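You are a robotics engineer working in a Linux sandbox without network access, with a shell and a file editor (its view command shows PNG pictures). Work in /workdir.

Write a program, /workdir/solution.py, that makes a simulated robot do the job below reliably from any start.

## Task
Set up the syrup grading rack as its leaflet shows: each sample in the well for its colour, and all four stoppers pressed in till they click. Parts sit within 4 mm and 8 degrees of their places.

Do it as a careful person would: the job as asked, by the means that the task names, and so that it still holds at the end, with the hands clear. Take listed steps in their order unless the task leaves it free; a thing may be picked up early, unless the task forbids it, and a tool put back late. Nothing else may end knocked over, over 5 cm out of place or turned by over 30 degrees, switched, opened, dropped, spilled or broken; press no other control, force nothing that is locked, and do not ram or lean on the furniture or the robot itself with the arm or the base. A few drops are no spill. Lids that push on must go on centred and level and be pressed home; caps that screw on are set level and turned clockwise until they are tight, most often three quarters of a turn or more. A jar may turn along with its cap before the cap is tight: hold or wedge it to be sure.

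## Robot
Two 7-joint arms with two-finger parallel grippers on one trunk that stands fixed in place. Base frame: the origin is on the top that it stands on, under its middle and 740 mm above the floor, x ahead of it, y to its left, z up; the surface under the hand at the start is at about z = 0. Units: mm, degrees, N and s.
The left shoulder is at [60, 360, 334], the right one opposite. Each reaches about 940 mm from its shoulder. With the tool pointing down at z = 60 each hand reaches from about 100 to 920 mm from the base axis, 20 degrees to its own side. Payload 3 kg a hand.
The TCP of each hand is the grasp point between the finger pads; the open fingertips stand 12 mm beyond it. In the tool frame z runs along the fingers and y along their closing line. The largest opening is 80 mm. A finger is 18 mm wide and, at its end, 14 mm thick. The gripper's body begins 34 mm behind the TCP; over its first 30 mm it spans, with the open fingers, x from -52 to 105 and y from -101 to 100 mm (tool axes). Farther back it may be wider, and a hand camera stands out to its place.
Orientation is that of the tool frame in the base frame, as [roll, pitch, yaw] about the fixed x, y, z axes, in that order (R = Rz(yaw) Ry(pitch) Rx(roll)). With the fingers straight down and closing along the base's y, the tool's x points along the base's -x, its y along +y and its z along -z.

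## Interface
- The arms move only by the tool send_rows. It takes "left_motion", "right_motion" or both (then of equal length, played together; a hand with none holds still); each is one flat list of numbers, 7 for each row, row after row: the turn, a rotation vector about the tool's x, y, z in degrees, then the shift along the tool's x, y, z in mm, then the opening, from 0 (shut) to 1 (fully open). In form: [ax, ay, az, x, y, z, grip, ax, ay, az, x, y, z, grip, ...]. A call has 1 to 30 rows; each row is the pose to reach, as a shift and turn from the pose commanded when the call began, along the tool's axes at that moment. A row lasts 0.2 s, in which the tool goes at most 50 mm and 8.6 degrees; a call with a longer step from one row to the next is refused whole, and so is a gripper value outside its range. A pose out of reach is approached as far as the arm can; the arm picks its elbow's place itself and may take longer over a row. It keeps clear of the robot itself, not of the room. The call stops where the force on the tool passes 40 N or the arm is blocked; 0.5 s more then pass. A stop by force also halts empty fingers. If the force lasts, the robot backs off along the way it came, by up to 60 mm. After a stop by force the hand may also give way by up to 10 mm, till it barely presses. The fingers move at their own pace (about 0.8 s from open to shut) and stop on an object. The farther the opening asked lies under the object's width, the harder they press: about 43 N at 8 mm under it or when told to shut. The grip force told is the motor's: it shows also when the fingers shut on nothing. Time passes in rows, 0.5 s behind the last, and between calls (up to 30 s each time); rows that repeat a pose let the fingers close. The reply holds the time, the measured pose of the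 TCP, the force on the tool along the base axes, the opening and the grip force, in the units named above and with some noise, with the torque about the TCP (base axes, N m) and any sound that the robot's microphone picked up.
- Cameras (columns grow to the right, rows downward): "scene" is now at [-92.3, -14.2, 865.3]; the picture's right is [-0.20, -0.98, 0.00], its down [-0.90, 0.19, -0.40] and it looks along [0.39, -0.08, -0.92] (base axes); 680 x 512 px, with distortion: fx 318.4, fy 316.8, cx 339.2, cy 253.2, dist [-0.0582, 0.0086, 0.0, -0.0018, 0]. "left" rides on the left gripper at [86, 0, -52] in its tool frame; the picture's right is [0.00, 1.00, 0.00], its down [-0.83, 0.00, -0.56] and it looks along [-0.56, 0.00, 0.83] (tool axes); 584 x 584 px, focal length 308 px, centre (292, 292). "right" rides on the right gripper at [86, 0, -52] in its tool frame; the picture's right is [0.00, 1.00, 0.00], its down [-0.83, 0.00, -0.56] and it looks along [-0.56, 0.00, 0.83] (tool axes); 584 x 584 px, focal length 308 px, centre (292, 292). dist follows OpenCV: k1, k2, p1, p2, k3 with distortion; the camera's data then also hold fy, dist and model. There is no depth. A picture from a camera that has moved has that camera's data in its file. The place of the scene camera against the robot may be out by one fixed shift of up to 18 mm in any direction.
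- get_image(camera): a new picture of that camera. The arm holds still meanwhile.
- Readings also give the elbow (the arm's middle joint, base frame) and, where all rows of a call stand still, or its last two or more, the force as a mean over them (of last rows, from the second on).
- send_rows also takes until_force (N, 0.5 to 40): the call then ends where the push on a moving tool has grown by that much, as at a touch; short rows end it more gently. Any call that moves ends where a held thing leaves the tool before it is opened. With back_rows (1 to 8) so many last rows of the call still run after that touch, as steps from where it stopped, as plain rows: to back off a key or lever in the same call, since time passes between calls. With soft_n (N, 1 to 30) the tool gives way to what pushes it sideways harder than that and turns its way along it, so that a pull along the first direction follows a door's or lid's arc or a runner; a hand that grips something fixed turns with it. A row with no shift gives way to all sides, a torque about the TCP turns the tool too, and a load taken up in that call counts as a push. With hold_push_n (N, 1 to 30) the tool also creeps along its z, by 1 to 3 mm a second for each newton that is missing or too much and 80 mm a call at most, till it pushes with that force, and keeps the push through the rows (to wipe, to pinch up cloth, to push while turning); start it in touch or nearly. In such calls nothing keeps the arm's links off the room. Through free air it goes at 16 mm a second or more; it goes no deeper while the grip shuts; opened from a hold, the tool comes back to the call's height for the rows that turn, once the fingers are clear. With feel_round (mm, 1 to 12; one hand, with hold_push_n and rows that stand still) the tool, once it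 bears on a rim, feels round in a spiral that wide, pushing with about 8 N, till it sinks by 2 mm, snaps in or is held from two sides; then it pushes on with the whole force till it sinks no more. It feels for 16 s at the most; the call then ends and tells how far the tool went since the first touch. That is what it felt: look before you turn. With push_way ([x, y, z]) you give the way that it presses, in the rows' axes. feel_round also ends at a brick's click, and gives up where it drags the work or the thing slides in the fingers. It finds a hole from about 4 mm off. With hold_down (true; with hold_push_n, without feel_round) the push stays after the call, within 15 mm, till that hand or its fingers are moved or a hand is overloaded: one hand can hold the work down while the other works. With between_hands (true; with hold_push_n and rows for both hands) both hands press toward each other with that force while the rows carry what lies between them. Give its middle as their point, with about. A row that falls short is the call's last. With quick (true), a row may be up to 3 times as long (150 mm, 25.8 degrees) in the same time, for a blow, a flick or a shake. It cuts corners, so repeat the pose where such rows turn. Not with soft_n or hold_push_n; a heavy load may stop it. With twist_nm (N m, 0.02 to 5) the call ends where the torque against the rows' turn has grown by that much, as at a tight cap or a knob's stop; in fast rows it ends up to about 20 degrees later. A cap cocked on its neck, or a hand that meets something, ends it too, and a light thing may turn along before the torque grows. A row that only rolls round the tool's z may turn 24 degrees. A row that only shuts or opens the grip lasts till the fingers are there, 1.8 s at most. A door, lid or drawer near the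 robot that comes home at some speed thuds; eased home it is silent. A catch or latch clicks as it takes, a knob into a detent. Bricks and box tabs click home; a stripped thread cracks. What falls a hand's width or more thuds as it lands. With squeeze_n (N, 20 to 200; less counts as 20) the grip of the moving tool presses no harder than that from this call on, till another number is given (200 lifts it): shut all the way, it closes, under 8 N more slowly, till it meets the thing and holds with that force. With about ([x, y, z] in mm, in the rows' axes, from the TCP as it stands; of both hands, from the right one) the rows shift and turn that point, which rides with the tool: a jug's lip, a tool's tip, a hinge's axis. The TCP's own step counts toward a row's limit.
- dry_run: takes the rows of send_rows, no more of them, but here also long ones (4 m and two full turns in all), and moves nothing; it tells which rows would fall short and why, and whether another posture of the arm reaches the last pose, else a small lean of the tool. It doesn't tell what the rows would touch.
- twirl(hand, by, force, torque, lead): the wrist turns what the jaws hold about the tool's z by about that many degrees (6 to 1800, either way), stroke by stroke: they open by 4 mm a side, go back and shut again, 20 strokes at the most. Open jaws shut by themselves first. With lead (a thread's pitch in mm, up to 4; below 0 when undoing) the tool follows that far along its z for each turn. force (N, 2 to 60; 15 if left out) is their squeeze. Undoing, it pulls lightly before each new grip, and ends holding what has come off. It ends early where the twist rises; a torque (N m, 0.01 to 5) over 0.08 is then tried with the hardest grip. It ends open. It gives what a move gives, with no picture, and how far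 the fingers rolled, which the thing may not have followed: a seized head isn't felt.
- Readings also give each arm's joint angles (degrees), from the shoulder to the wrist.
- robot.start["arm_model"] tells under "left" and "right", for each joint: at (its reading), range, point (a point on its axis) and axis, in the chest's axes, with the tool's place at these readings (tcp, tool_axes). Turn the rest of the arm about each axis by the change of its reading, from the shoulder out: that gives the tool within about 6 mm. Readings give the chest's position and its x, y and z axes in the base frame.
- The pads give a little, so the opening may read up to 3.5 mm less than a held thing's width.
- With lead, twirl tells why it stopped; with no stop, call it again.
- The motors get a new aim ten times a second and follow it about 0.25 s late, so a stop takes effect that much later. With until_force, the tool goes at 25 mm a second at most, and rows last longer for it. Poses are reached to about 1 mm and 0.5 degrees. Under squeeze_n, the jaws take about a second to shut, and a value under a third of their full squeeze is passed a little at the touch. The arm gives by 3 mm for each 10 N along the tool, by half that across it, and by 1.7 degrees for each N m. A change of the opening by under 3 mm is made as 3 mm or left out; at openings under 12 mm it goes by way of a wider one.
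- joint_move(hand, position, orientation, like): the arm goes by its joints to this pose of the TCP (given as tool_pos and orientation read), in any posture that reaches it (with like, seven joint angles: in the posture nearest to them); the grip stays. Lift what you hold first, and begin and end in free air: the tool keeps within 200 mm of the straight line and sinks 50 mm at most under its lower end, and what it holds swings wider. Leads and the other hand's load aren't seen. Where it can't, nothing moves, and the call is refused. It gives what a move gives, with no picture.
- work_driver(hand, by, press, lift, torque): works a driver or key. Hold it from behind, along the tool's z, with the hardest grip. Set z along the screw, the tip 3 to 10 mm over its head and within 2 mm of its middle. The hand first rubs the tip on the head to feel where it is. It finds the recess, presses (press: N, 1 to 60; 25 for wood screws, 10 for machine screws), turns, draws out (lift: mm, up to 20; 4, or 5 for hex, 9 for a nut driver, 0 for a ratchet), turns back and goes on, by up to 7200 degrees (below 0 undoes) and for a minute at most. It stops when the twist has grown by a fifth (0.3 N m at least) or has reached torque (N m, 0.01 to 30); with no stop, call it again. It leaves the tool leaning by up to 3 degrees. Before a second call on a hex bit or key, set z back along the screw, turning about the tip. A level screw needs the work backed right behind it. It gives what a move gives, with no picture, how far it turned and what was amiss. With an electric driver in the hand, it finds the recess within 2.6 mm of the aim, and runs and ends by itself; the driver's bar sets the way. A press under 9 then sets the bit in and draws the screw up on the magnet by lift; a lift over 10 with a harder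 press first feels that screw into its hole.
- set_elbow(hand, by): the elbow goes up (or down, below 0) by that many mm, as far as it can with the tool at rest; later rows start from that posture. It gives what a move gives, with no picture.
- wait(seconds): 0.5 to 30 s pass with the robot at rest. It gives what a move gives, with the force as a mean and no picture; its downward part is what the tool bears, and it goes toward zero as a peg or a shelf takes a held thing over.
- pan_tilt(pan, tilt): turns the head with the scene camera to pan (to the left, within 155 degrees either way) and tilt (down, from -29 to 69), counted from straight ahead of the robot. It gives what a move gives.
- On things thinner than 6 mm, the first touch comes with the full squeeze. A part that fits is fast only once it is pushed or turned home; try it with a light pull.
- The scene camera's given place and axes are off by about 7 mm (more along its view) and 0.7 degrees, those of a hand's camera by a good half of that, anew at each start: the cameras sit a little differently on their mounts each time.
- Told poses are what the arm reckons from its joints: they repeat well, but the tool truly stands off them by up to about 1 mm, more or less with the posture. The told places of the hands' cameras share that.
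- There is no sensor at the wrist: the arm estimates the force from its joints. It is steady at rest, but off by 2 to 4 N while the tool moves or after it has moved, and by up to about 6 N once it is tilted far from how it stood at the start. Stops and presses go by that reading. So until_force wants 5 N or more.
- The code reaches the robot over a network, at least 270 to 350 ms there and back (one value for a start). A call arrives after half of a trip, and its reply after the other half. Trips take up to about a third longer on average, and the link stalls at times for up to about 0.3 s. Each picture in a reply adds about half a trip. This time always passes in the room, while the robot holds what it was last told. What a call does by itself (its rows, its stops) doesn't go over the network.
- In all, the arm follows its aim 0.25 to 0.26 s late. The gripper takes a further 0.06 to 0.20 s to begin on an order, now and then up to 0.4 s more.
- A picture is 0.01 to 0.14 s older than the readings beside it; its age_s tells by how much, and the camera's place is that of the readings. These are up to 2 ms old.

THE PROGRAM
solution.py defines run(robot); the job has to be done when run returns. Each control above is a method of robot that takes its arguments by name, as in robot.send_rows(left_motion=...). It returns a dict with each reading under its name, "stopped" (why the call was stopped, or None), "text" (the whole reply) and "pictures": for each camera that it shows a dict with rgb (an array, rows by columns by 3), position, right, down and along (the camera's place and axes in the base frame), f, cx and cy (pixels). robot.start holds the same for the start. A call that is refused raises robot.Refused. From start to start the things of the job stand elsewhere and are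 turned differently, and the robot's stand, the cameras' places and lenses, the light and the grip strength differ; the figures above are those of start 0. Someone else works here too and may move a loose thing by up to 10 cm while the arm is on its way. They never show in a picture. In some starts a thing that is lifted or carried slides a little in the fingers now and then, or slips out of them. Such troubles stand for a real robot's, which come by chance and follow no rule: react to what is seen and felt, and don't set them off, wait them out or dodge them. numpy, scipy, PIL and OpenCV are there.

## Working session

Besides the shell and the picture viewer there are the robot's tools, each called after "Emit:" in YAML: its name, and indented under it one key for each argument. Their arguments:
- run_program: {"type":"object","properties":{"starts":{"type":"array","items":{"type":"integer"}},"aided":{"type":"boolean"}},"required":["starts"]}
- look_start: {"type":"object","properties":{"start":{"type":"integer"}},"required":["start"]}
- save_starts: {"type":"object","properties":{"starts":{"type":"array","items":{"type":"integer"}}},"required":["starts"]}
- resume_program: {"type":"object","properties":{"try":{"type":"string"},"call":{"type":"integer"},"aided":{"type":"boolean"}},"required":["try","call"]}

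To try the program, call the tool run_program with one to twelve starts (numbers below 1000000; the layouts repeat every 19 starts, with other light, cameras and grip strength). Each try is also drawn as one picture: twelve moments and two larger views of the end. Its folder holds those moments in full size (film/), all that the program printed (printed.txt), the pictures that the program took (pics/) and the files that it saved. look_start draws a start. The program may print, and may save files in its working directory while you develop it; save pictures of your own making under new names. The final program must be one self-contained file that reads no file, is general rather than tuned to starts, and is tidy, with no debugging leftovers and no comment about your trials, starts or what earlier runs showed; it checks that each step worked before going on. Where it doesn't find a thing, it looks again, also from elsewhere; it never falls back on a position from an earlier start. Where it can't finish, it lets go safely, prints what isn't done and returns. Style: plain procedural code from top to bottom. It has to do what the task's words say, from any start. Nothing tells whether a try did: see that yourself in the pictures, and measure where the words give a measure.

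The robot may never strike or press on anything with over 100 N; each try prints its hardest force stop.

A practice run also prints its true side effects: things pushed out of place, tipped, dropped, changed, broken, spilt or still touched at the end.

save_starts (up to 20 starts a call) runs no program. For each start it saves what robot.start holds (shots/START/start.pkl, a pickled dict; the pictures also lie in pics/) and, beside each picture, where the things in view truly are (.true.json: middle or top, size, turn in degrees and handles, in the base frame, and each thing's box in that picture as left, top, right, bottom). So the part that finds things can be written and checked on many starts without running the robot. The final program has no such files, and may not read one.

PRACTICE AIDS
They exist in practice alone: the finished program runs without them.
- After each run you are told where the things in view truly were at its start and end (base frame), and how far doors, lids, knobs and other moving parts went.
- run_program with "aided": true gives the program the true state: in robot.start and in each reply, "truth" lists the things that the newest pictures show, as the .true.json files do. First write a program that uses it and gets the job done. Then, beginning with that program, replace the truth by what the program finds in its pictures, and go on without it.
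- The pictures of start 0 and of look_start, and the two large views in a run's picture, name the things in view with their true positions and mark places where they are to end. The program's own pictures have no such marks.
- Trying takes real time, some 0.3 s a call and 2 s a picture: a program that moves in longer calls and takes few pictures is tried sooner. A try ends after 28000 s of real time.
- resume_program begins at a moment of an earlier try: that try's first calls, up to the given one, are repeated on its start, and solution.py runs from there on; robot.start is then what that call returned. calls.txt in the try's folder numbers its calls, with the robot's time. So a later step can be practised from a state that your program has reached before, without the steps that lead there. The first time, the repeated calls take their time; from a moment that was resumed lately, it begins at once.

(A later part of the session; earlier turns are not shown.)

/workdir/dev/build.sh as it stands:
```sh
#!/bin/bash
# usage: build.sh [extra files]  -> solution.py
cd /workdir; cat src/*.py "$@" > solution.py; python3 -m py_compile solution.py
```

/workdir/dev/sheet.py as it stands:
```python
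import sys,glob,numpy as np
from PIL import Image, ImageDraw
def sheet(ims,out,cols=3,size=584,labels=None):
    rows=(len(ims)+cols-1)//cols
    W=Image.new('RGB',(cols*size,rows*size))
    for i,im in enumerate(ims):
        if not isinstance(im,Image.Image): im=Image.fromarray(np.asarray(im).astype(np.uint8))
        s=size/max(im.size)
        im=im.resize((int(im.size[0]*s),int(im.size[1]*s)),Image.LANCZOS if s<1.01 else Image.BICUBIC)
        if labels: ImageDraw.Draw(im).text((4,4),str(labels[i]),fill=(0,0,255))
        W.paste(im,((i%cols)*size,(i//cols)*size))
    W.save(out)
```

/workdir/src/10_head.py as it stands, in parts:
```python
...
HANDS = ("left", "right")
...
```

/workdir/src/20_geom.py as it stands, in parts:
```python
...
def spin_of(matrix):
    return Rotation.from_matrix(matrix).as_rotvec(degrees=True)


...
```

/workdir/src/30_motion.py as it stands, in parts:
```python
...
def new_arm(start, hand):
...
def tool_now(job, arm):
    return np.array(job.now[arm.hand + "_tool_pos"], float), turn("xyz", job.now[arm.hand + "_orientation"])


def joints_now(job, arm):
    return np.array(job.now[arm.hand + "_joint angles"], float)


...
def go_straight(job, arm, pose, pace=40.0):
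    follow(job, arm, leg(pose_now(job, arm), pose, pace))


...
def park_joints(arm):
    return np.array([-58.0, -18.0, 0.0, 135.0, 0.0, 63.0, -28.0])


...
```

```bash
cd /workdir; cat runs/004*/printed.txt | cut -c1-260
```

```text
[-56.8 -14.6  -1.1 130.5  -0.4  64.  -27.5] [308.9 758.7 360.2  30.2  -0.1] 12.2
[-57.7 -14.5  -0.3 130.5  -0.1  63.9 -27.9] [ 309.3 -758.6  359.7  -30.    -0.1] 18.7
Traceback (most recent call last):
  File "solution.py", line 421, in run
    travel(job,a,goal); print('travel',pose_now(job,a)-goal,joints_now(job,a), job.now['time'])
    ~~~~~~^^^^^^^^^^^^
  File "solution.py", line 363, in travel
    poses, _ = find_route(arm, joints_now(job, arm), pose_now(job, arm), pose, points, carried_boxes(arm))
               ~~~~~~~~~~^^^^^^^^^^^^^^^^^^^^^^^^^^^^^^^^^^^^^^^^^^^^^^^^^^^^^^^^^^^^^^^^^^^^^^^^^^^^^^^^^
  File "solution.py", line 297, in find_route
    for clear in (30.0, 65.0) * near + (115.0, 160.0, 210.0, 300.0):
                 ~~~~~~~~~~~~~^~~~~~
TypeError: can't multiply sequence by non-int of type 'numpy.bool'
```

```bash
cd /workdir; python3 - <<'E'
s=open('src/30_motion.py').read()
s=s.replace("for clear in (30.0, 65.0) * near + (115.0, 160.0, 210.0, 300.0):","for clear in (30.0, 65.0, 115.0, 160.0, 210.0, 300.0)[0 if near else 2:]:")
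s=s.replace("[-58.0, -18.0, 0.0, 135.0, 0.0, 63.0, -28.0]","[-58.0, -14.5, 0.0, 130.5, 0.0, 64.0, -28.0]")
open('src/30_motion.py','w').write(s)
E
dev/build.sh dev/x_test1.py
```

```text
(no output)
```

Emit:
run_program:
  starts: [15]
  aided: true

```text
start 15: the program ran to its end; ended at 115 s after 74 calls; force stops 0; side effects: none; picture: runs/005_start15/film.png
truly, at the start (base frame, mm): grading rack middle [410.0, -75.0, 20.0], turned -95.0 degrees; golden syrup sample middle [403.0, 210.0, 43.0], turned 79.0 degrees; amber syrup sample middle [92.0, 189.0, 37.0], turned -127.0 degrees; dark syrup sample middle [344.0, 253.0, 43.0], turned -70.0 degrees; very dark syrup sample middle [324.0, 192.0, 43.0], turned -164.0 degrees; hydrometer middle [333.0, -350.0, 72.0], turned -90.0 degrees; backing plate middle [396.0, -350.0, 51.0], turned -90.0 degrees; stopper middle [222.0, -191.0, 12.0], turned -57.0 degrees; stopper middle [178.0, -303.0, 12.0], turned 19.0 degrees; stopper middle [257.0, -343.0, 18.0], turned -85.0 degrees; syrup grading leaflet middle [584.0, -90.0, 133.0], turned -90.0 degrees; stopper tray middle [330.0, -350.0, 15.0], turned -90.0 degrees; sample tray middle [330.0, 195.0, 6.0], turned -90.0 degrees
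truly, at the end (base frame, mm): grading rack middle [410.0, -75.0, 20.0], turned -95.0 degrees; golden syrup sample middle [403.0, 210.0, 43.0], turned 79.0 degrees; amber syrup sample middle [92.0, 189.0, 37.0], turned -127.0 degrees; dark syrup sample middle [344.0, 253.0, 43.0], turned -70.0 degrees; very dark syrup sample middle [324.0, 192.0, 43.0], turned -164.0 degrees; hydrometer middle [333.0, -350.0, 72.0], turned -90.0 degrees; backing plate middle [396.0, -350.0, 51.0], turned -90.0 degrees; stopper middle [222.0, -191.0, 12.0], turned -57.0 degrees; stopper middle [178.0, -303.0, 12.0], turned 19.0 degrees; stopper middle [181.0, -407.0, 12.0], turned 131.0 degrees; stopper middle [257.0, -343.0, 18.0], turned -85.0 degrees
20] [  46.07   36.95   35.42  124.     -1.97   29.35 -101.69] right hand would fall short: row 19, 20, 21, 22, 23, 24, 25, 26, 27, 28, 29, 30 (row 19: the arm would meet the robot's body; short by 21.0 mm and 130.0 degrees; no clear posture reaches the last pose from here; it does with the tool turned by [28.0, 0.0, -10.0] degrees about the base axes)
[92, 189, 50, 180, 20] [-41.82 -42.41 135.37 125.04  19.1   27.39 -96.34] right hand would fall short: row 19, 20, 21, 22, 23, 24, 25, 26, 27, 28, 29, 30 (row 19: the arm would meet the robot's body; short by 22.0 mm and 135.0 degrees; no clear posture reaches the last pose from here; it does with the tool turned by [28.0, 0.0, 10.0] degrees about the base axes)
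[113, -194, 25, -30, 0] [-37.09 -58.38 122.71 117.84  70.87  49.32  11.7 ] left hand would fall short: row 21, 22, 23, 24, 25, 26, 27, 28, 29, 30 (row 21: the arm would meet the other arm; short by 15.0 mm and 1.0 degrees; no clear posture reaches the last pose from here; it does with the tool turned by [-26.0, 15.0, 0.0] degrees about the base axes)
[113, -194, 25, -60, 0] [-42.38 -52.12 128.96 118.53  63.78  43.17 -15.55] left hand would fall short: row 23, 24, 25, 26, 27, 28, 29, 30 (row 23: the arm would meet the robot's body; short by 26.0 mm and 0.0 degrees; another posture of the arm reaches the last pose)
[113, -194, 25, -90, 0] [-48.2  -46.97 135.42 119.34  56.51  37.97 -42.11] left hand would fall short: row 23, 24, 25, 26, 27, 28, 29, 30 (row 23: the arm would meet the other arm; short by 22.0 mm and 0.0 degrees; another posture of the arm reaches the last pose)
[113, -194, 25, -120, 0] [-53.02 -43.69 140.51 120.02  50.73  34.57 -69.01] left hand would fall short: row 23, 24, 25, 26, 27, 28, 29, 30 (row 23: the arm would meet the other arm; short by 18.0 mm and 0.0 degrees; another posture of the arm reaches the last pose)
[113, -194, 25, -150, 0] [ 44.32  42.41  37.23 120.34 -48.11  33.24 -33.39] left hand would fall short: row 21, 22, 23, 24, 25, 26, 27, 28, 29, 30 (row 21: the arm would meet the other arm; short by 4.0 mm and 1.0 degrees; no clear posture reaches the last pose from here; it does with the tool turned by [-13.0, -8.0, 0.0] degrees about the base axes)
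[200, -298, 25, -60, 0] [-64.55 -60.29 135.56  92.47  52.4   50.14 -10.25] left hand would fall short: row 20, 21, 22, 23, 24, 25, 26, 27, 28, 29, 30 (row 20: the arm would meet the other arm; short by 7.0 mm and 1.0 degrees; no clear posture reaches the last pose from here)
```

```bash
cd /workdir; head -32 runs/005*/printed.txt | cut -c1-200; tail -16 runs/005*/printed.txt | cut -c1-330
```

```text
[-56.5 -14.7  -1.3 130.6  -0.7  63.9 -27.3] [308.6 758.6 360.1  30.2   0. ] 11.9
[-56.7 -14.4  -1.2 130.3  -0.4  64.3 -27.6] [ 309.2 -758.5  359.7  -30.1    0.2] 18.9
travel [ 0.6 -1.   1.   0.1 -0.1] [-32.6 -21.9  84.8 141.7  32.   44.9   8.1] 27.5
    [-0.5  0.1  0.1] [-0.2  0.1  0.1]
    [-0.3  0.1  0.2] [ 0.3  0.  -0.4]
    [ 0.9 -0.2  0. ] [-0.3  0.1  0.1]
    [ 0.1 -0.1 -0.1] [0.3 0.1 0.1]
  w [-0.1 -0.2 -0.2] [ 0.3 -0.   0.1] [0.6, -1.6, 0.2]
  w [ 0.  -0.2 -0.1] [ 0.3 -0.   0.1] [0.6, -1.6, 0.2]
travel [-0.8  0.   0.3  0.1 -0.1] [-38.8 -20.2  91.8 142.6  32.   41.1   8. ] 35.9
    [ 0.5  0.2 -0.9] [ 0.2 -0.5  0.1]
    [ 0.3 -0.2  0.5] [-0.3  0.1 -0.4]
    [-0.4  0.3  0.4] [0.3 0.1 0.1]
    [ 0.6 -0.1 -0.2] [-0.3  0.1  0.1]
  w [ 0.5 -0.1 -0.2] [-0.2  0.1  0.1] [0.0, -2.0, 2.1]
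  w [ 0.5 -0.1 -0.2] [-0.2  0.1  0.1] [0.0, -2.0, 2.2]
travel [-0.5   0.4  -0.1  -0.14  0.  ] [-24.5 -26.   69.  151.   58.7  61.7  41.3] 46.4
    [-0.4  0.4 -0.1] [ 0.14  0.   -0.09]
    [ 0.3 -1.  -0.1] [-0.07 -0.    0.36]
    [ 0.6  0.2 -0.2] [ 0.18  0.   -0.18]
    [-0.4  0.3  0.8] [ 0.14  0.   -0.09]
  w [-0.4  0.3  0.8] [ 0.14  0.   -0.09] [-0.9, 0.3, 1.8]
  w [-0.4  0.3  0.8] [ 0.14  0.   -0.09] [-0.8, 0.4, 1.8]
travel [0.3 0.7 1.8 0.1 0. ] [-31.9 -21.2  84.1 141.9  31.2  44.7   8.5] 72.0
    [ 0.  -0.6 -0.1] [ 0.3 -0.   0. ]
    [ 0.4  0.6 -0.1] [-0.4  0.1 -0. ]
    [-1.2 -0.1 -0.1] [-0.1 -0.3  0.1]
    [ 0.7 -0.4 -0.2] [ 0.3 -0.   0.1]
  w [ 0.7 -0.4 -0.2] [ 0.3 -0.   0.1] [-0.5, -0.3, -1.4]
  w [ 0.7 -0.4 -0.2] [ 0.3 -0.   0.1] [-0.4, -0.4, -1.3]
travel [ 0.2  0.5  0.2  0.  -0.4] [-39.6 -19.8  92.7 142.4  30.9  40.6   8.9] 80.3
    [ 0.  -0.2 -0.1] [-0.1 -0.3 -0.5]
[-56.5 -14.4  -1.4 130.3  -0.4  64.3 -27.9]
[92, 189, 50, 30, 0] [-28.7  -61.7  115.   119.95  74.25  56.    12.58] right hand would fall short: row 22, 23, 24, 25, 26, 27, 28, 29, 30 (row 22: the arm would meet the other arm; short by 28.0 mm and 2.0 degrees; no clear posture reaches the last pose from here; it does with the tool turned by [26.0, 15.0, 0.0] degrees about
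[92, 189, 50, 60, 0] [-32.95 -54.57 120.51 120.54  67.61  49.38 -15.16] right hand would fall short: row 24, 25, 26, 27, 28, 29, 30 (row 24: the arm would meet the robot's body; short by 56.0 mm and 0.0 degrees; another posture of the arm reaches the last pose)
[92, 189, 50, 90, 0] [-38.29 -48.02 126.82 121.32  60.27  43.25 -41.97] right hand would fall short: row 24, 25, 26, 27, 28, 29, 30 (row 24: the arm would meet the other arm; short by 55.0 mm and 0.0 degrees; another posture of the arm reaches the last pose)
[92, 189, 50, 120, 0] [-44.2  -42.74 133.32 122.18  52.88  38.25 -68.17] right hand would fall short: row 24, 25, 26, 27, 28, 29, 30 (row 24: the arm would meet the other arm; short by 47.0 mm and 0.0 degrees; another posture of the arm reaches the last pose)
[92, 189, 50, 150, 0] [-48.79 -39.6  138.13 122.82  47.47  35.26 -95.1 ] right hand would fall short: row 22, 23, 24, 25, 26, 27, 28, 29, 30 (row 22: the arm would meet the other arm; short by 28.0 mm and 5.0 degrees; no clear posture reaches the last pose from here; it does with the tool turned by [13.0, -8.0, 0.0] degrees abou
[92, 189, 50, 0, -20] [-16.31 -80.45 108.14 119.6   73.41  56.46  53.35] right hand would fall short: row 22, 23, 24, 25, 26, 27, 28, 29, 30 (row 22: the arm would meet the other arm; short by 39.0 mm and 1.0 degrees; no clear posture reaches the last pose from here)
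[92, 189, 50, 0, 20] [-38.16 -59.19 115.81 117.53  82.75  71.83  32.07] right hand would fall short: row 22, 23, 24, 25, 26, 27, 28, 29, 30 (row 22: the arm would meet the other arm; short by 45.0 mm and 2.0 degrees; no clear posture reaches the last pose from here; it does with the tool turned by [20.0, 21.0, -7.0] degrees abou
[92, 189, 50, 180, -20] [  46.07   36.95   35.42  124.     -1.97   29.35 -101.69] right hand would fall short: row 19, 20, 21, 22, 23, 24, 25, 26, 27, 28, 29, 30 (row 19: the arm would meet the robot's body; short by 21.0 mm and 130.0 degrees; no clear posture reaches the last pose from here; it does with the tool turned by [28.
[92, 189, 50, 180, 20] [-41.82 -42.41 135.37 125.04  19.1   27.39 -96.34] right hand would fall short: row 19, 20, 21, 22, 23, 24, 25, 26, 27, 28, 29, 30 (row 19: the arm would meet the robot's body; short by 22.0 mm and 135.0 degrees; no clear posture reaches the last pose from here; it does with the tool turned by [28.0, 0.0, 
[113, -194, 25, -30, 0] [-37.09 -58.38 122.71 117.84  70.87  49.32  11.7 ] left hand would fall short: row 21, 22, 23, 24, 25, 26, 27, 28, 29, 30 (row 21: the arm would meet the other arm; short by 15.0 mm and 1.0 degrees; no clear posture reaches the last pose from here; it does with the tool turned by [-26.0, 15.0, 0.0] degree
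[113, -194, 25, -60, 0] [-42.38 -52.12 128.96 118.53  63.78  43.17 -15.55] left hand would fall short: row 23, 24, 25, 26, 27, 28, 29, 30 (row 23: the arm would meet the robot's body; short by 26.0 mm and 0.0 degrees; another posture of the arm reaches the last pose)
[113, -194, 25, -90, 0] [-48.2  -46.97 135.42 119.34  56.51  37.97 -42.11] left hand would fall short: row 23, 24, 25, 26, 27, 28, 29, 30 (row 23: the arm would meet the other arm; short by 22.0 mm and 0.0 degrees; another posture of the arm reaches the last pose)
[113, -194, 25, -120, 0] [-53.02 -43.69 140.51 120.02  50.73  34.57 -69.01] left hand would fall short: row 23, 24, 25, 26, 27, 28, 29, 30 (row 23: the arm would meet the other arm; short by 18.0 mm and 0.0 degrees; another posture of the arm reaches the last pose)
[113, -194, 25, -150, 0] [ 44.32  42.41  37.23 120.34 -48.11  33.24 -33.39] left hand would fall short: row 21, 22, 23, 24, 25, 26, 27, 28, 29, 30 (row 21: the arm would meet the other arm; short by 4.0 mm and 1.0 degrees; no clear posture reaches the last pose from here; it does with the tool turned by [-13.0, -8.0, 0.0] degree
[200, -298, 25, -60, 0] [-64.55 -60.29 135.56  92.47  52.4   50.14 -10.25] left hand would fall short: row 20, 21, 22, 23, 24, 25, 26, 27, 28, 29, 30 (row 20: the arm would meet the other arm; short by 7.0 mm and 1.0 degrees; no clear posture reaches the last pose from here)
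```

```bash
cd /workdir; cat > dev/x_test2.py <<'E'

def run(robot):
    job = Record(robot=robot, now=robot.start, arms=[new_arm(robot.start, h) for h in HANDS], things=[], clutter=np.zeros((0,3)))
    np.set_printoptions(precision=2, suppress=True, linewidth=150, sign=' ', floatmode='fixed')
    L,R=job.arms
    a=R
    job.now=robot.joint_move(hand='left',position=[309,758,360],orientation=[180,0,-150],like=park_joints(a).tolist()); print(job.now['time'],joints_now(job,L))
    job.now=robot.joint_move(hand='right',position=[350,0,300],orientation=[180,0,180],like=[50,0,0,135,0,45,50]); print(job.now['time'],joints_now(job,R))
    go_straight(job,a,np.array([350,0,200,0,0.]))
    p0,A0=tool_now(job,a); cmd=np.zeros(6)
    def mv(d,n=1,**kw):
        nonlocal cmd
        d=np.array(d,float); cmd=cmd+d
        job.now=robot.send_rows(right_motion=[float(x) for i in range(n) for x in list(d*(i+1)/n)+[1.0]],**kw)
        p,A=tool_now(job,a); m=np.r_[spin_of(A0.T@A),A0.T@(p-p0)]
        print(d[np.argmax(abs(d))],'err',m-cmd, job.now['right_ft_force'])
    for i in range(3): mv([0]*6)
    for i in range(4): mv([0,0,0,.3,0,0])
    for i in range(4): mv([0,0,0,-.3,0,0])
    for i in range(3): mv([0,0,0,0,.3,0])
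    for i in range(3): mv([0,0,0,0,-.3,0])
    for i in range(3): mv([0,0,0,0,0,10],2)
    for i in range(3): mv([0,0,0,0,0,10],2,until_force=8)
    for i in range(3): mv([0,0,0,0,0,2],1,until_force=8)
    mv([0,0,0,0,0,-66],3)
    for i in range(2): mv([0,0,0,0,0,30],3)
    for i in range(2): mv([0,0,0,0,0,-30],3)
    for i in range(2): mv([0,0,.2,0,0,0])
    for i in range(2): mv([0,0,-.2,0,0,0])
    job.now=robot.set_elbow(hand='right',by=-50); print(job.now['time'],joints_now(job,R),job.now['right_elbow'])
    job.now=robot.set_elbow(hand='right',by=200); print(job.now['time'],joints_now(job,R),job.now['right_elbow'])
    job.now=robot.joint_move(hand='right',position=[350,-50,300],orientation=[180,35,0],like=[50,0,0,135,0,45,-130]); print(job.now['time'],joints_now(job,R))
    robot.get_image(camera='right')
    job.now=robot.joint_move(hand='right',position=[250,-350,300],orientation=[180,35,-60],like=[0,-20,0,155,0,45,-130]); print(job.now['time'],joints_now(job,R))
    robot.get_image(camera='right')
E
dev/build.sh dev/x_test2.py
```

```text
(no output)
```

Emit:
run_program:
  starts: [2]
  aided: true

```text
start 2: the program ran to its end; ended at 60 s after 44 calls; force stops 0; side effects: none; picture: runs/006_start2/film.png
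truly, at the start (base frame, mm): grading rack middle [325.0, 144.0, 20.0], turned -133.0 degrees; golden syrup sample middle [400.0, 342.0, 43.0], turned 147.0 degrees; amber syrup sample middle [283.0, 415.0, 43.0], turned -179.0 degrees; dark syrup sample middle [402.0, 407.0, 43.0], turned -53.0 degrees; very dark syrup sample middle [333.0, 338.0, 43.0], turned 11.0 degrees; hydrometer middle [333.0, -150.0, 72.0], turned -90.0 degrees; backing plate middle [398.0, -150.0, 51.0], turned -90.0 degrees; stopper middle [301.0, -18.0, 12.0], turned -132.0 degrees; stopper middle [267.0, -204.0, 18.0], turned -33.0 degrees; stopper middle [128.0, -221.0, 12.0], turned -77.0 degrees; stopper middle [167.0, -114.0, 12.0], turned 9.0 degrees; syrup grading leaflet middle [581.0, 125.0, 133.0], turned -93.0 degrees; stopper tray middle [330.0, -150.0, 15.0], turned -90.0 degrees; green t-shirt middle [409.0, 612.0, 32.0], its own corners (two of the hem, then the upper outer ends) [[405.0, 691.0, 1.0], [413.0, 619.0, 1.0], [311.0, 563.0, 1.0], [486.0, 667.0, 1.0]], the middle of its top edge [387.0, 528.0, 5.0], 21% lying open; sample tray middle [330.0, 395.0, 6.0], turned -90.0 degrees
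truly, at the end (base frame, mm): grading rack middle [325.0, 144.0, 20.0], turned -133.0 degrees; golden syrup sample middle [400.0, 342.0, 43.0], turned 147.0 degrees; amber syrup sample middle [283.0, 415.0, 43.0], turned -179.0 degrees; dark syrup sample middle [402.0, 407.0, 43.0], turned -53.0 degrees; very dark syrup sample middle [333.0, 338.0, 43.0], turned 11.0 degrees; hydrometer middle [333.0, -150.0, 72.0], turned -90.0 degrees; backing plate middle [398.0, -150.0, 51.0], turned -90.0 degrees; stopper middle [301.0, -18.0, 12.0], turned -132.0 degrees; stopper middle [267.0, -204.0, 18.0], turned -33.0 degrees; stopper middle [128.0, -221.0, 12.0], turned -77.0 degrees; stopper middle [167.0, -114.0, 12.0], turned 9.0 degrees; stopper tray middle [330.0, -150.0, 15.0], turned -90.0 degrees; green t-shirt middle [409.0, 612.0, 32.0], its own corners (two of the hem, then the upper outer ends) [[405.0, 691.0, 1.0], [413.0, 619.0, 1.0], [311.0, 563.0, 1.0], [486.0, 667.0, 1.0]], the middle of its top edge [387.0, 528.0, 5.0], 21% lying open
54.90  51.10]
0.0 err [-0.10 -0.10  0.00  0.10  0.10 -0.50] [0.3, 0.6, 1.1]
0.0 err [-0.00 -0.10  0.00  0.10  0.10 -0.50] [0.3, 0.6, 1.1]
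0.0 err [-0.00 -0.10  0.00  0.10  0.10 -0.50] [0.3, 0.6, 1.0]
0.3 err [-0.00 -0.10  0.00 -0.20 -0.00 -0.50] [0.3, 0.5, 1.0]
0.3 err [-0.00 -0.10  0.00 -0.50 -0.00 -0.50] [0.4, 0.7, 1.0]
0.3 err [-0.10 -0.10  0.00  0.10 -0.10 -0.50] [0.2, 0.7, 1.0]
0.3 err [-0.00 -0.10  0.00 -0.20 -0.20 -0.40] [0.2, 0.5, 1.0]
-0.3 err [-0.00 -0.10  0.00  0.00 -0.20 -0.40] [0.1, 0.6, 0.9]
-0.3 err [-0.00 -0.10  0.00  0.30 -0.20 -0.40] [0.2, 0.6, 0.8]
-0.3 err [-0.00 -0.10  0.00 -0.40 -0.10 -0.40] [0.1, 0.7, 1.3]
-0.3 err [-0.00 -0.10  0.00  0.00 -0.00 -0.50] [0.1, 0.9, 1.3]
0.3 err [-0.00 -0.10  0.00  0.00 -0.40 -0.50] [-0.1, 0.8, 1.1]
0.3 err [-0.00 -0.10  0.00  0.00 -0.70 -0.50] [0.2, 0.9, 1.1]
0.3 err [-0.00 -0.10  0.00  0.00 -0.90 -0.50] [0.0, 0.7, 1.4]
-0.3 err [-0.00 -0.10  0.00  0.00 -0.60 -0.50] [0.0, 1.0, 1.1]
-0.3 err [-0.00 -0.10  0.00  0.00 -0.30 -0.50] [0.0, 1.0, 1.3]
-0.3 err [-0.00 -0.10  0.00  0.00 -0.00 -0.50] [-0.1, 0.9, 1.4]
10.0 err [-0.10 -0.10  0.00  0.17 -0.08 -1.00] [-0.2, 0.7, 1.4]
10.0 err [-0.10 -0.10  0.00 -0.07  0.03 -0.90] [0.6, 1.5, 2.3]
10.0 err [ 0.00  0.00  0.00  0.30 -0.15 -0.80] [0.5, 1.2, 0.9]
10.0 err [ 0.00  0.00  0.00 -0.04  0.17 -1.00] [0.7, -0.1, 1.2]
10.0 err [ 0.00  0.00  0.00 -0.17 -0.41 -0.90] [0.7, -0.2, 2.1]
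10.0 err [ 0.00  0.00  0.00 -0.21 -0.20 -0.70] [1.1, 0.4, 1.7]
2.0 err [-0.00 -0.10  0.00 -0.21 -0.19 -0.40] [0.7, 0.2, 2.2]
2.0 err [-0.10 -0.10  0.00 -0.12 -0.19 -0.30] [0.8, 0.1, 1.9]
2.0 err [-0.00 -0.10  0.00 -0.13 -0.28 -0.30] [0.4, 0.1, 1.6]
-66.0 err [-0.10 -0.10  0.00  0.01 -0.80 -0.70] [0.0, 1.7, 1.0]
30.0 err [ 0.00  0.00  0.00 -0.70 -0.35 -0.70] [-0.3, 1.2, 1.9]
30.0 err [ 0.00  0.00  0.00 -0.20 -0.40 -1.20] [-0.6, 2.0, 1.3]
-30.0 err [-0.10 -0.10  0.00  0.00 -0.35 -0.80] [0.4, 0.2, 1.2]
-30.0 err [-0.10 -0.10  0.00  0.20 -0.30 -0.40] [0.0, 0.8, -0.1]
0.2 err [-0.00 -0.10 -0.20  0.10 -0.20 -0.20] [0.1, 0.8, -0.1]
0.2 err [-0.00 -0.10  0.10  0.10 -0.20 -0.20] [0.0, 1.0, 0.1]
-0.2 err [-0.00 -0.10  0.30  0.10 -0.20 -0.20] [0.1, 1.1, 0.1]
-0.2 err [-0.10 -0.10  0.00  0.10 -0.20 -0.10] [-0.1, 1.3, 0.1]
49.0 [-34.90 -31.10  86.60 140.60  42.50  50.20  20.40] [-23.1, -201.1, 606.9]
50.8 [-18.40  -6.90  70.00 143.20  10.40  39.80  43.10] [75.2, -283.0, 651.0]
56.3 [  50.60   -2.40  -13.20  125.50   20.20   86.10 -148.80]
59.5 [  12.00  -59.30  -31.60  167.10    2.90   87.60 -121.50]
```

```bash
cd /workdir; cat runs/006*/printed.txt | cut -c1-200; python3 - <<'E'
import sys,glob; sys.path.insert(0,'dev')
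from sheet import *
f=sorted(glob.glob('runs/006*/pics/*_right.png'))[1:]
sheet([Image.open(x).rotate(180) for x in f],'pics/a.png',cols=2); print([open(x[:-3]+'json').read() for x in f])
E
```

```text
2.3 [-56.00 -14.60  -1.90 130.60  -0.40  64.10 -27.80]
4.2 [ 49.70 -12.50   1.40 137.50   0.40  54.90  51.10]
0.0 err [-0.10 -0.10  0.00  0.10  0.10 -0.50] [0.3, 0.6, 1.1]
0.0 err [-0.00 -0.10  0.00  0.10  0.10 -0.50] [0.3, 0.6, 1.1]
0.0 err [-0.00 -0.10  0.00  0.10  0.10 -0.50] [0.3, 0.6, 1.0]
0.3 err [-0.00 -0.10  0.00 -0.20 -0.00 -0.50] [0.3, 0.5, 1.0]
0.3 err [-0.00 -0.10  0.00 -0.50 -0.00 -0.50] [0.4, 0.7, 1.0]
0.3 err [-0.10 -0.10  0.00  0.10 -0.10 -0.50] [0.2, 0.7, 1.0]
0.3 err [-0.00 -0.10  0.00 -0.20 -0.20 -0.40] [0.2, 0.5, 1.0]
-0.3 err [-0.00 -0.10  0.00  0.00 -0.20 -0.40] [0.1, 0.6, 0.9]
-0.3 err [-0.00 -0.10  0.00  0.30 -0.20 -0.40] [0.2, 0.6, 0.8]
-0.3 err [-0.00 -0.10  0.00 -0.40 -0.10 -0.40] [0.1, 0.7, 1.3]
-0.3 err [-0.00 -0.10  0.00  0.00 -0.00 -0.50] [0.1, 0.9, 1.3]
0.3 err [-0.00 -0.10  0.00  0.00 -0.40 -0.50] [-0.1, 0.8, 1.1]
0.3 err [-0.00 -0.10  0.00  0.00 -0.70 -0.50] [0.2, 0.9, 1.1]
0.3 err [-0.00 -0.10  0.00  0.00 -0.90 -0.50] [0.0, 0.7, 1.4]
-0.3 err [-0.00 -0.10  0.00  0.00 -0.60 -0.50] [0.0, 1.0, 1.1]
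-0.3 err [-0.00 -0.10  0.00  0.00 -0.30 -0.50] [0.0, 1.0, 1.3]
-0.3 err [-0.00 -0.10  0.00  0.00 -0.00 -0.50] [-0.1, 0.9, 1.4]
10.0 err [-0.10 -0.10  0.00  0.17 -0.08 -1.00] [-0.2, 0.7, 1.4]
10.0 err [-0.10 -0.10  0.00 -0.07  0.03 -0.90] [0.6, 1.5, 2.3]
10.0 err [ 0.00  0.00  0.00  0.30 -0.15 -0.80] [0.5, 1.2, 0.9]
10.0 err [ 0.00  0.00  0.00 -0.04  0.17 -1.00] [0.7, -0.1, 1.2]
10.0 err [ 0.00  0.00  0.00 -0.17 -0.41 -0.90] [0.7, -0.2, 2.1]
10.0 err [ 0.00  0.00  0.00 -0.21 -0.20 -0.70] [1.1, 0.4, 1.7]
2.0 err [-0.00 -0.10  0.00 -0.21 -0.19 -0.40] [0.7, 0.2, 2.2]
2.0 err [-0.10 -0.10  0.00 -0.12 -0.19 -0.30] [0.8, 0.1, 1.9]
2.0 err [-0.00 -0.10  0.00 -0.13 -0.28 -0.30] [0.4, 0.1, 1.6]
-66.0 err [-0.10 -0.10  0.00  0.01 -0.80 -0.70] [0.0, 1.7, 1.0]
30.0 err [ 0.00  0.00  0.00 -0.70 -0.35 -0.70] [-0.3, 1.2, 1.9]
30.0 err [ 0.00  0.00  0.00 -0.20 -0.40 -1.20] [-0.6, 2.0, 1.3]
-30.0 err [-0.10 -0.10  0.00  0.00 -0.35 -0.80] [0.4, 0.2, 1.2]
-30.0 err [-0.10 -0.10  0.00  0.20 -0.30 -0.40] [0.0, 0.8, -0.1]
0.2 err [-0.00 -0.10 -0.20  0.10 -0.20 -0.20] [0.1, 0.8, -0.1]
0.2 err [-0.00 -0.10  0.10  0.10 -0.20 -0.20] [0.0, 1.0, 0.1]
-0.2 err [-0.00 -0.10  0.30  0.10 -0.20 -0.20] [0.1, 1.1, 0.1]
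-0.2 err [-0.10 -0.10  0.00  0.10 -0.20 -0.10] [-0.1, 1.3, 0.1]
49.0 [-34.90 -31.10  86.60 140.60  42.50  50.20  20.40] [-23.1, -201.1, 606.9]
50.8 [-18.40  -6.90  70.00 143.20  10.40  39.80  43.10] [75.2, -283.0, 651.0]
56.3 [  50.60   -2.40  -13.20  125.50   20.20   86.10 -148.80]
59.5 [  12.00  -59.30  -31.60  167.10    2.90   87.60 -121.50]
['{"position": [451.7, -49.9, 293.0], "right": [0.0039, -1.0, -0.0025], "down": [-0.3543, -0.0037, 0.9351], "along": [-0.9351, -0.0028, -0.3543], "f": 307.8, "cx": 292.0, "cy": 292.0, "age_s": 0.12}', '{"position": [300.8, -436.6, 292.9], "right": [-0.8637, -0.504, -0.0014], "down": [-0.179, 0.304, 0.9357], "along": [-0.4712, 0.8084, -0.3527], "f": 307.8, "cx": 292.0, "cy": 292.0, "age_s": 0.131}']
```

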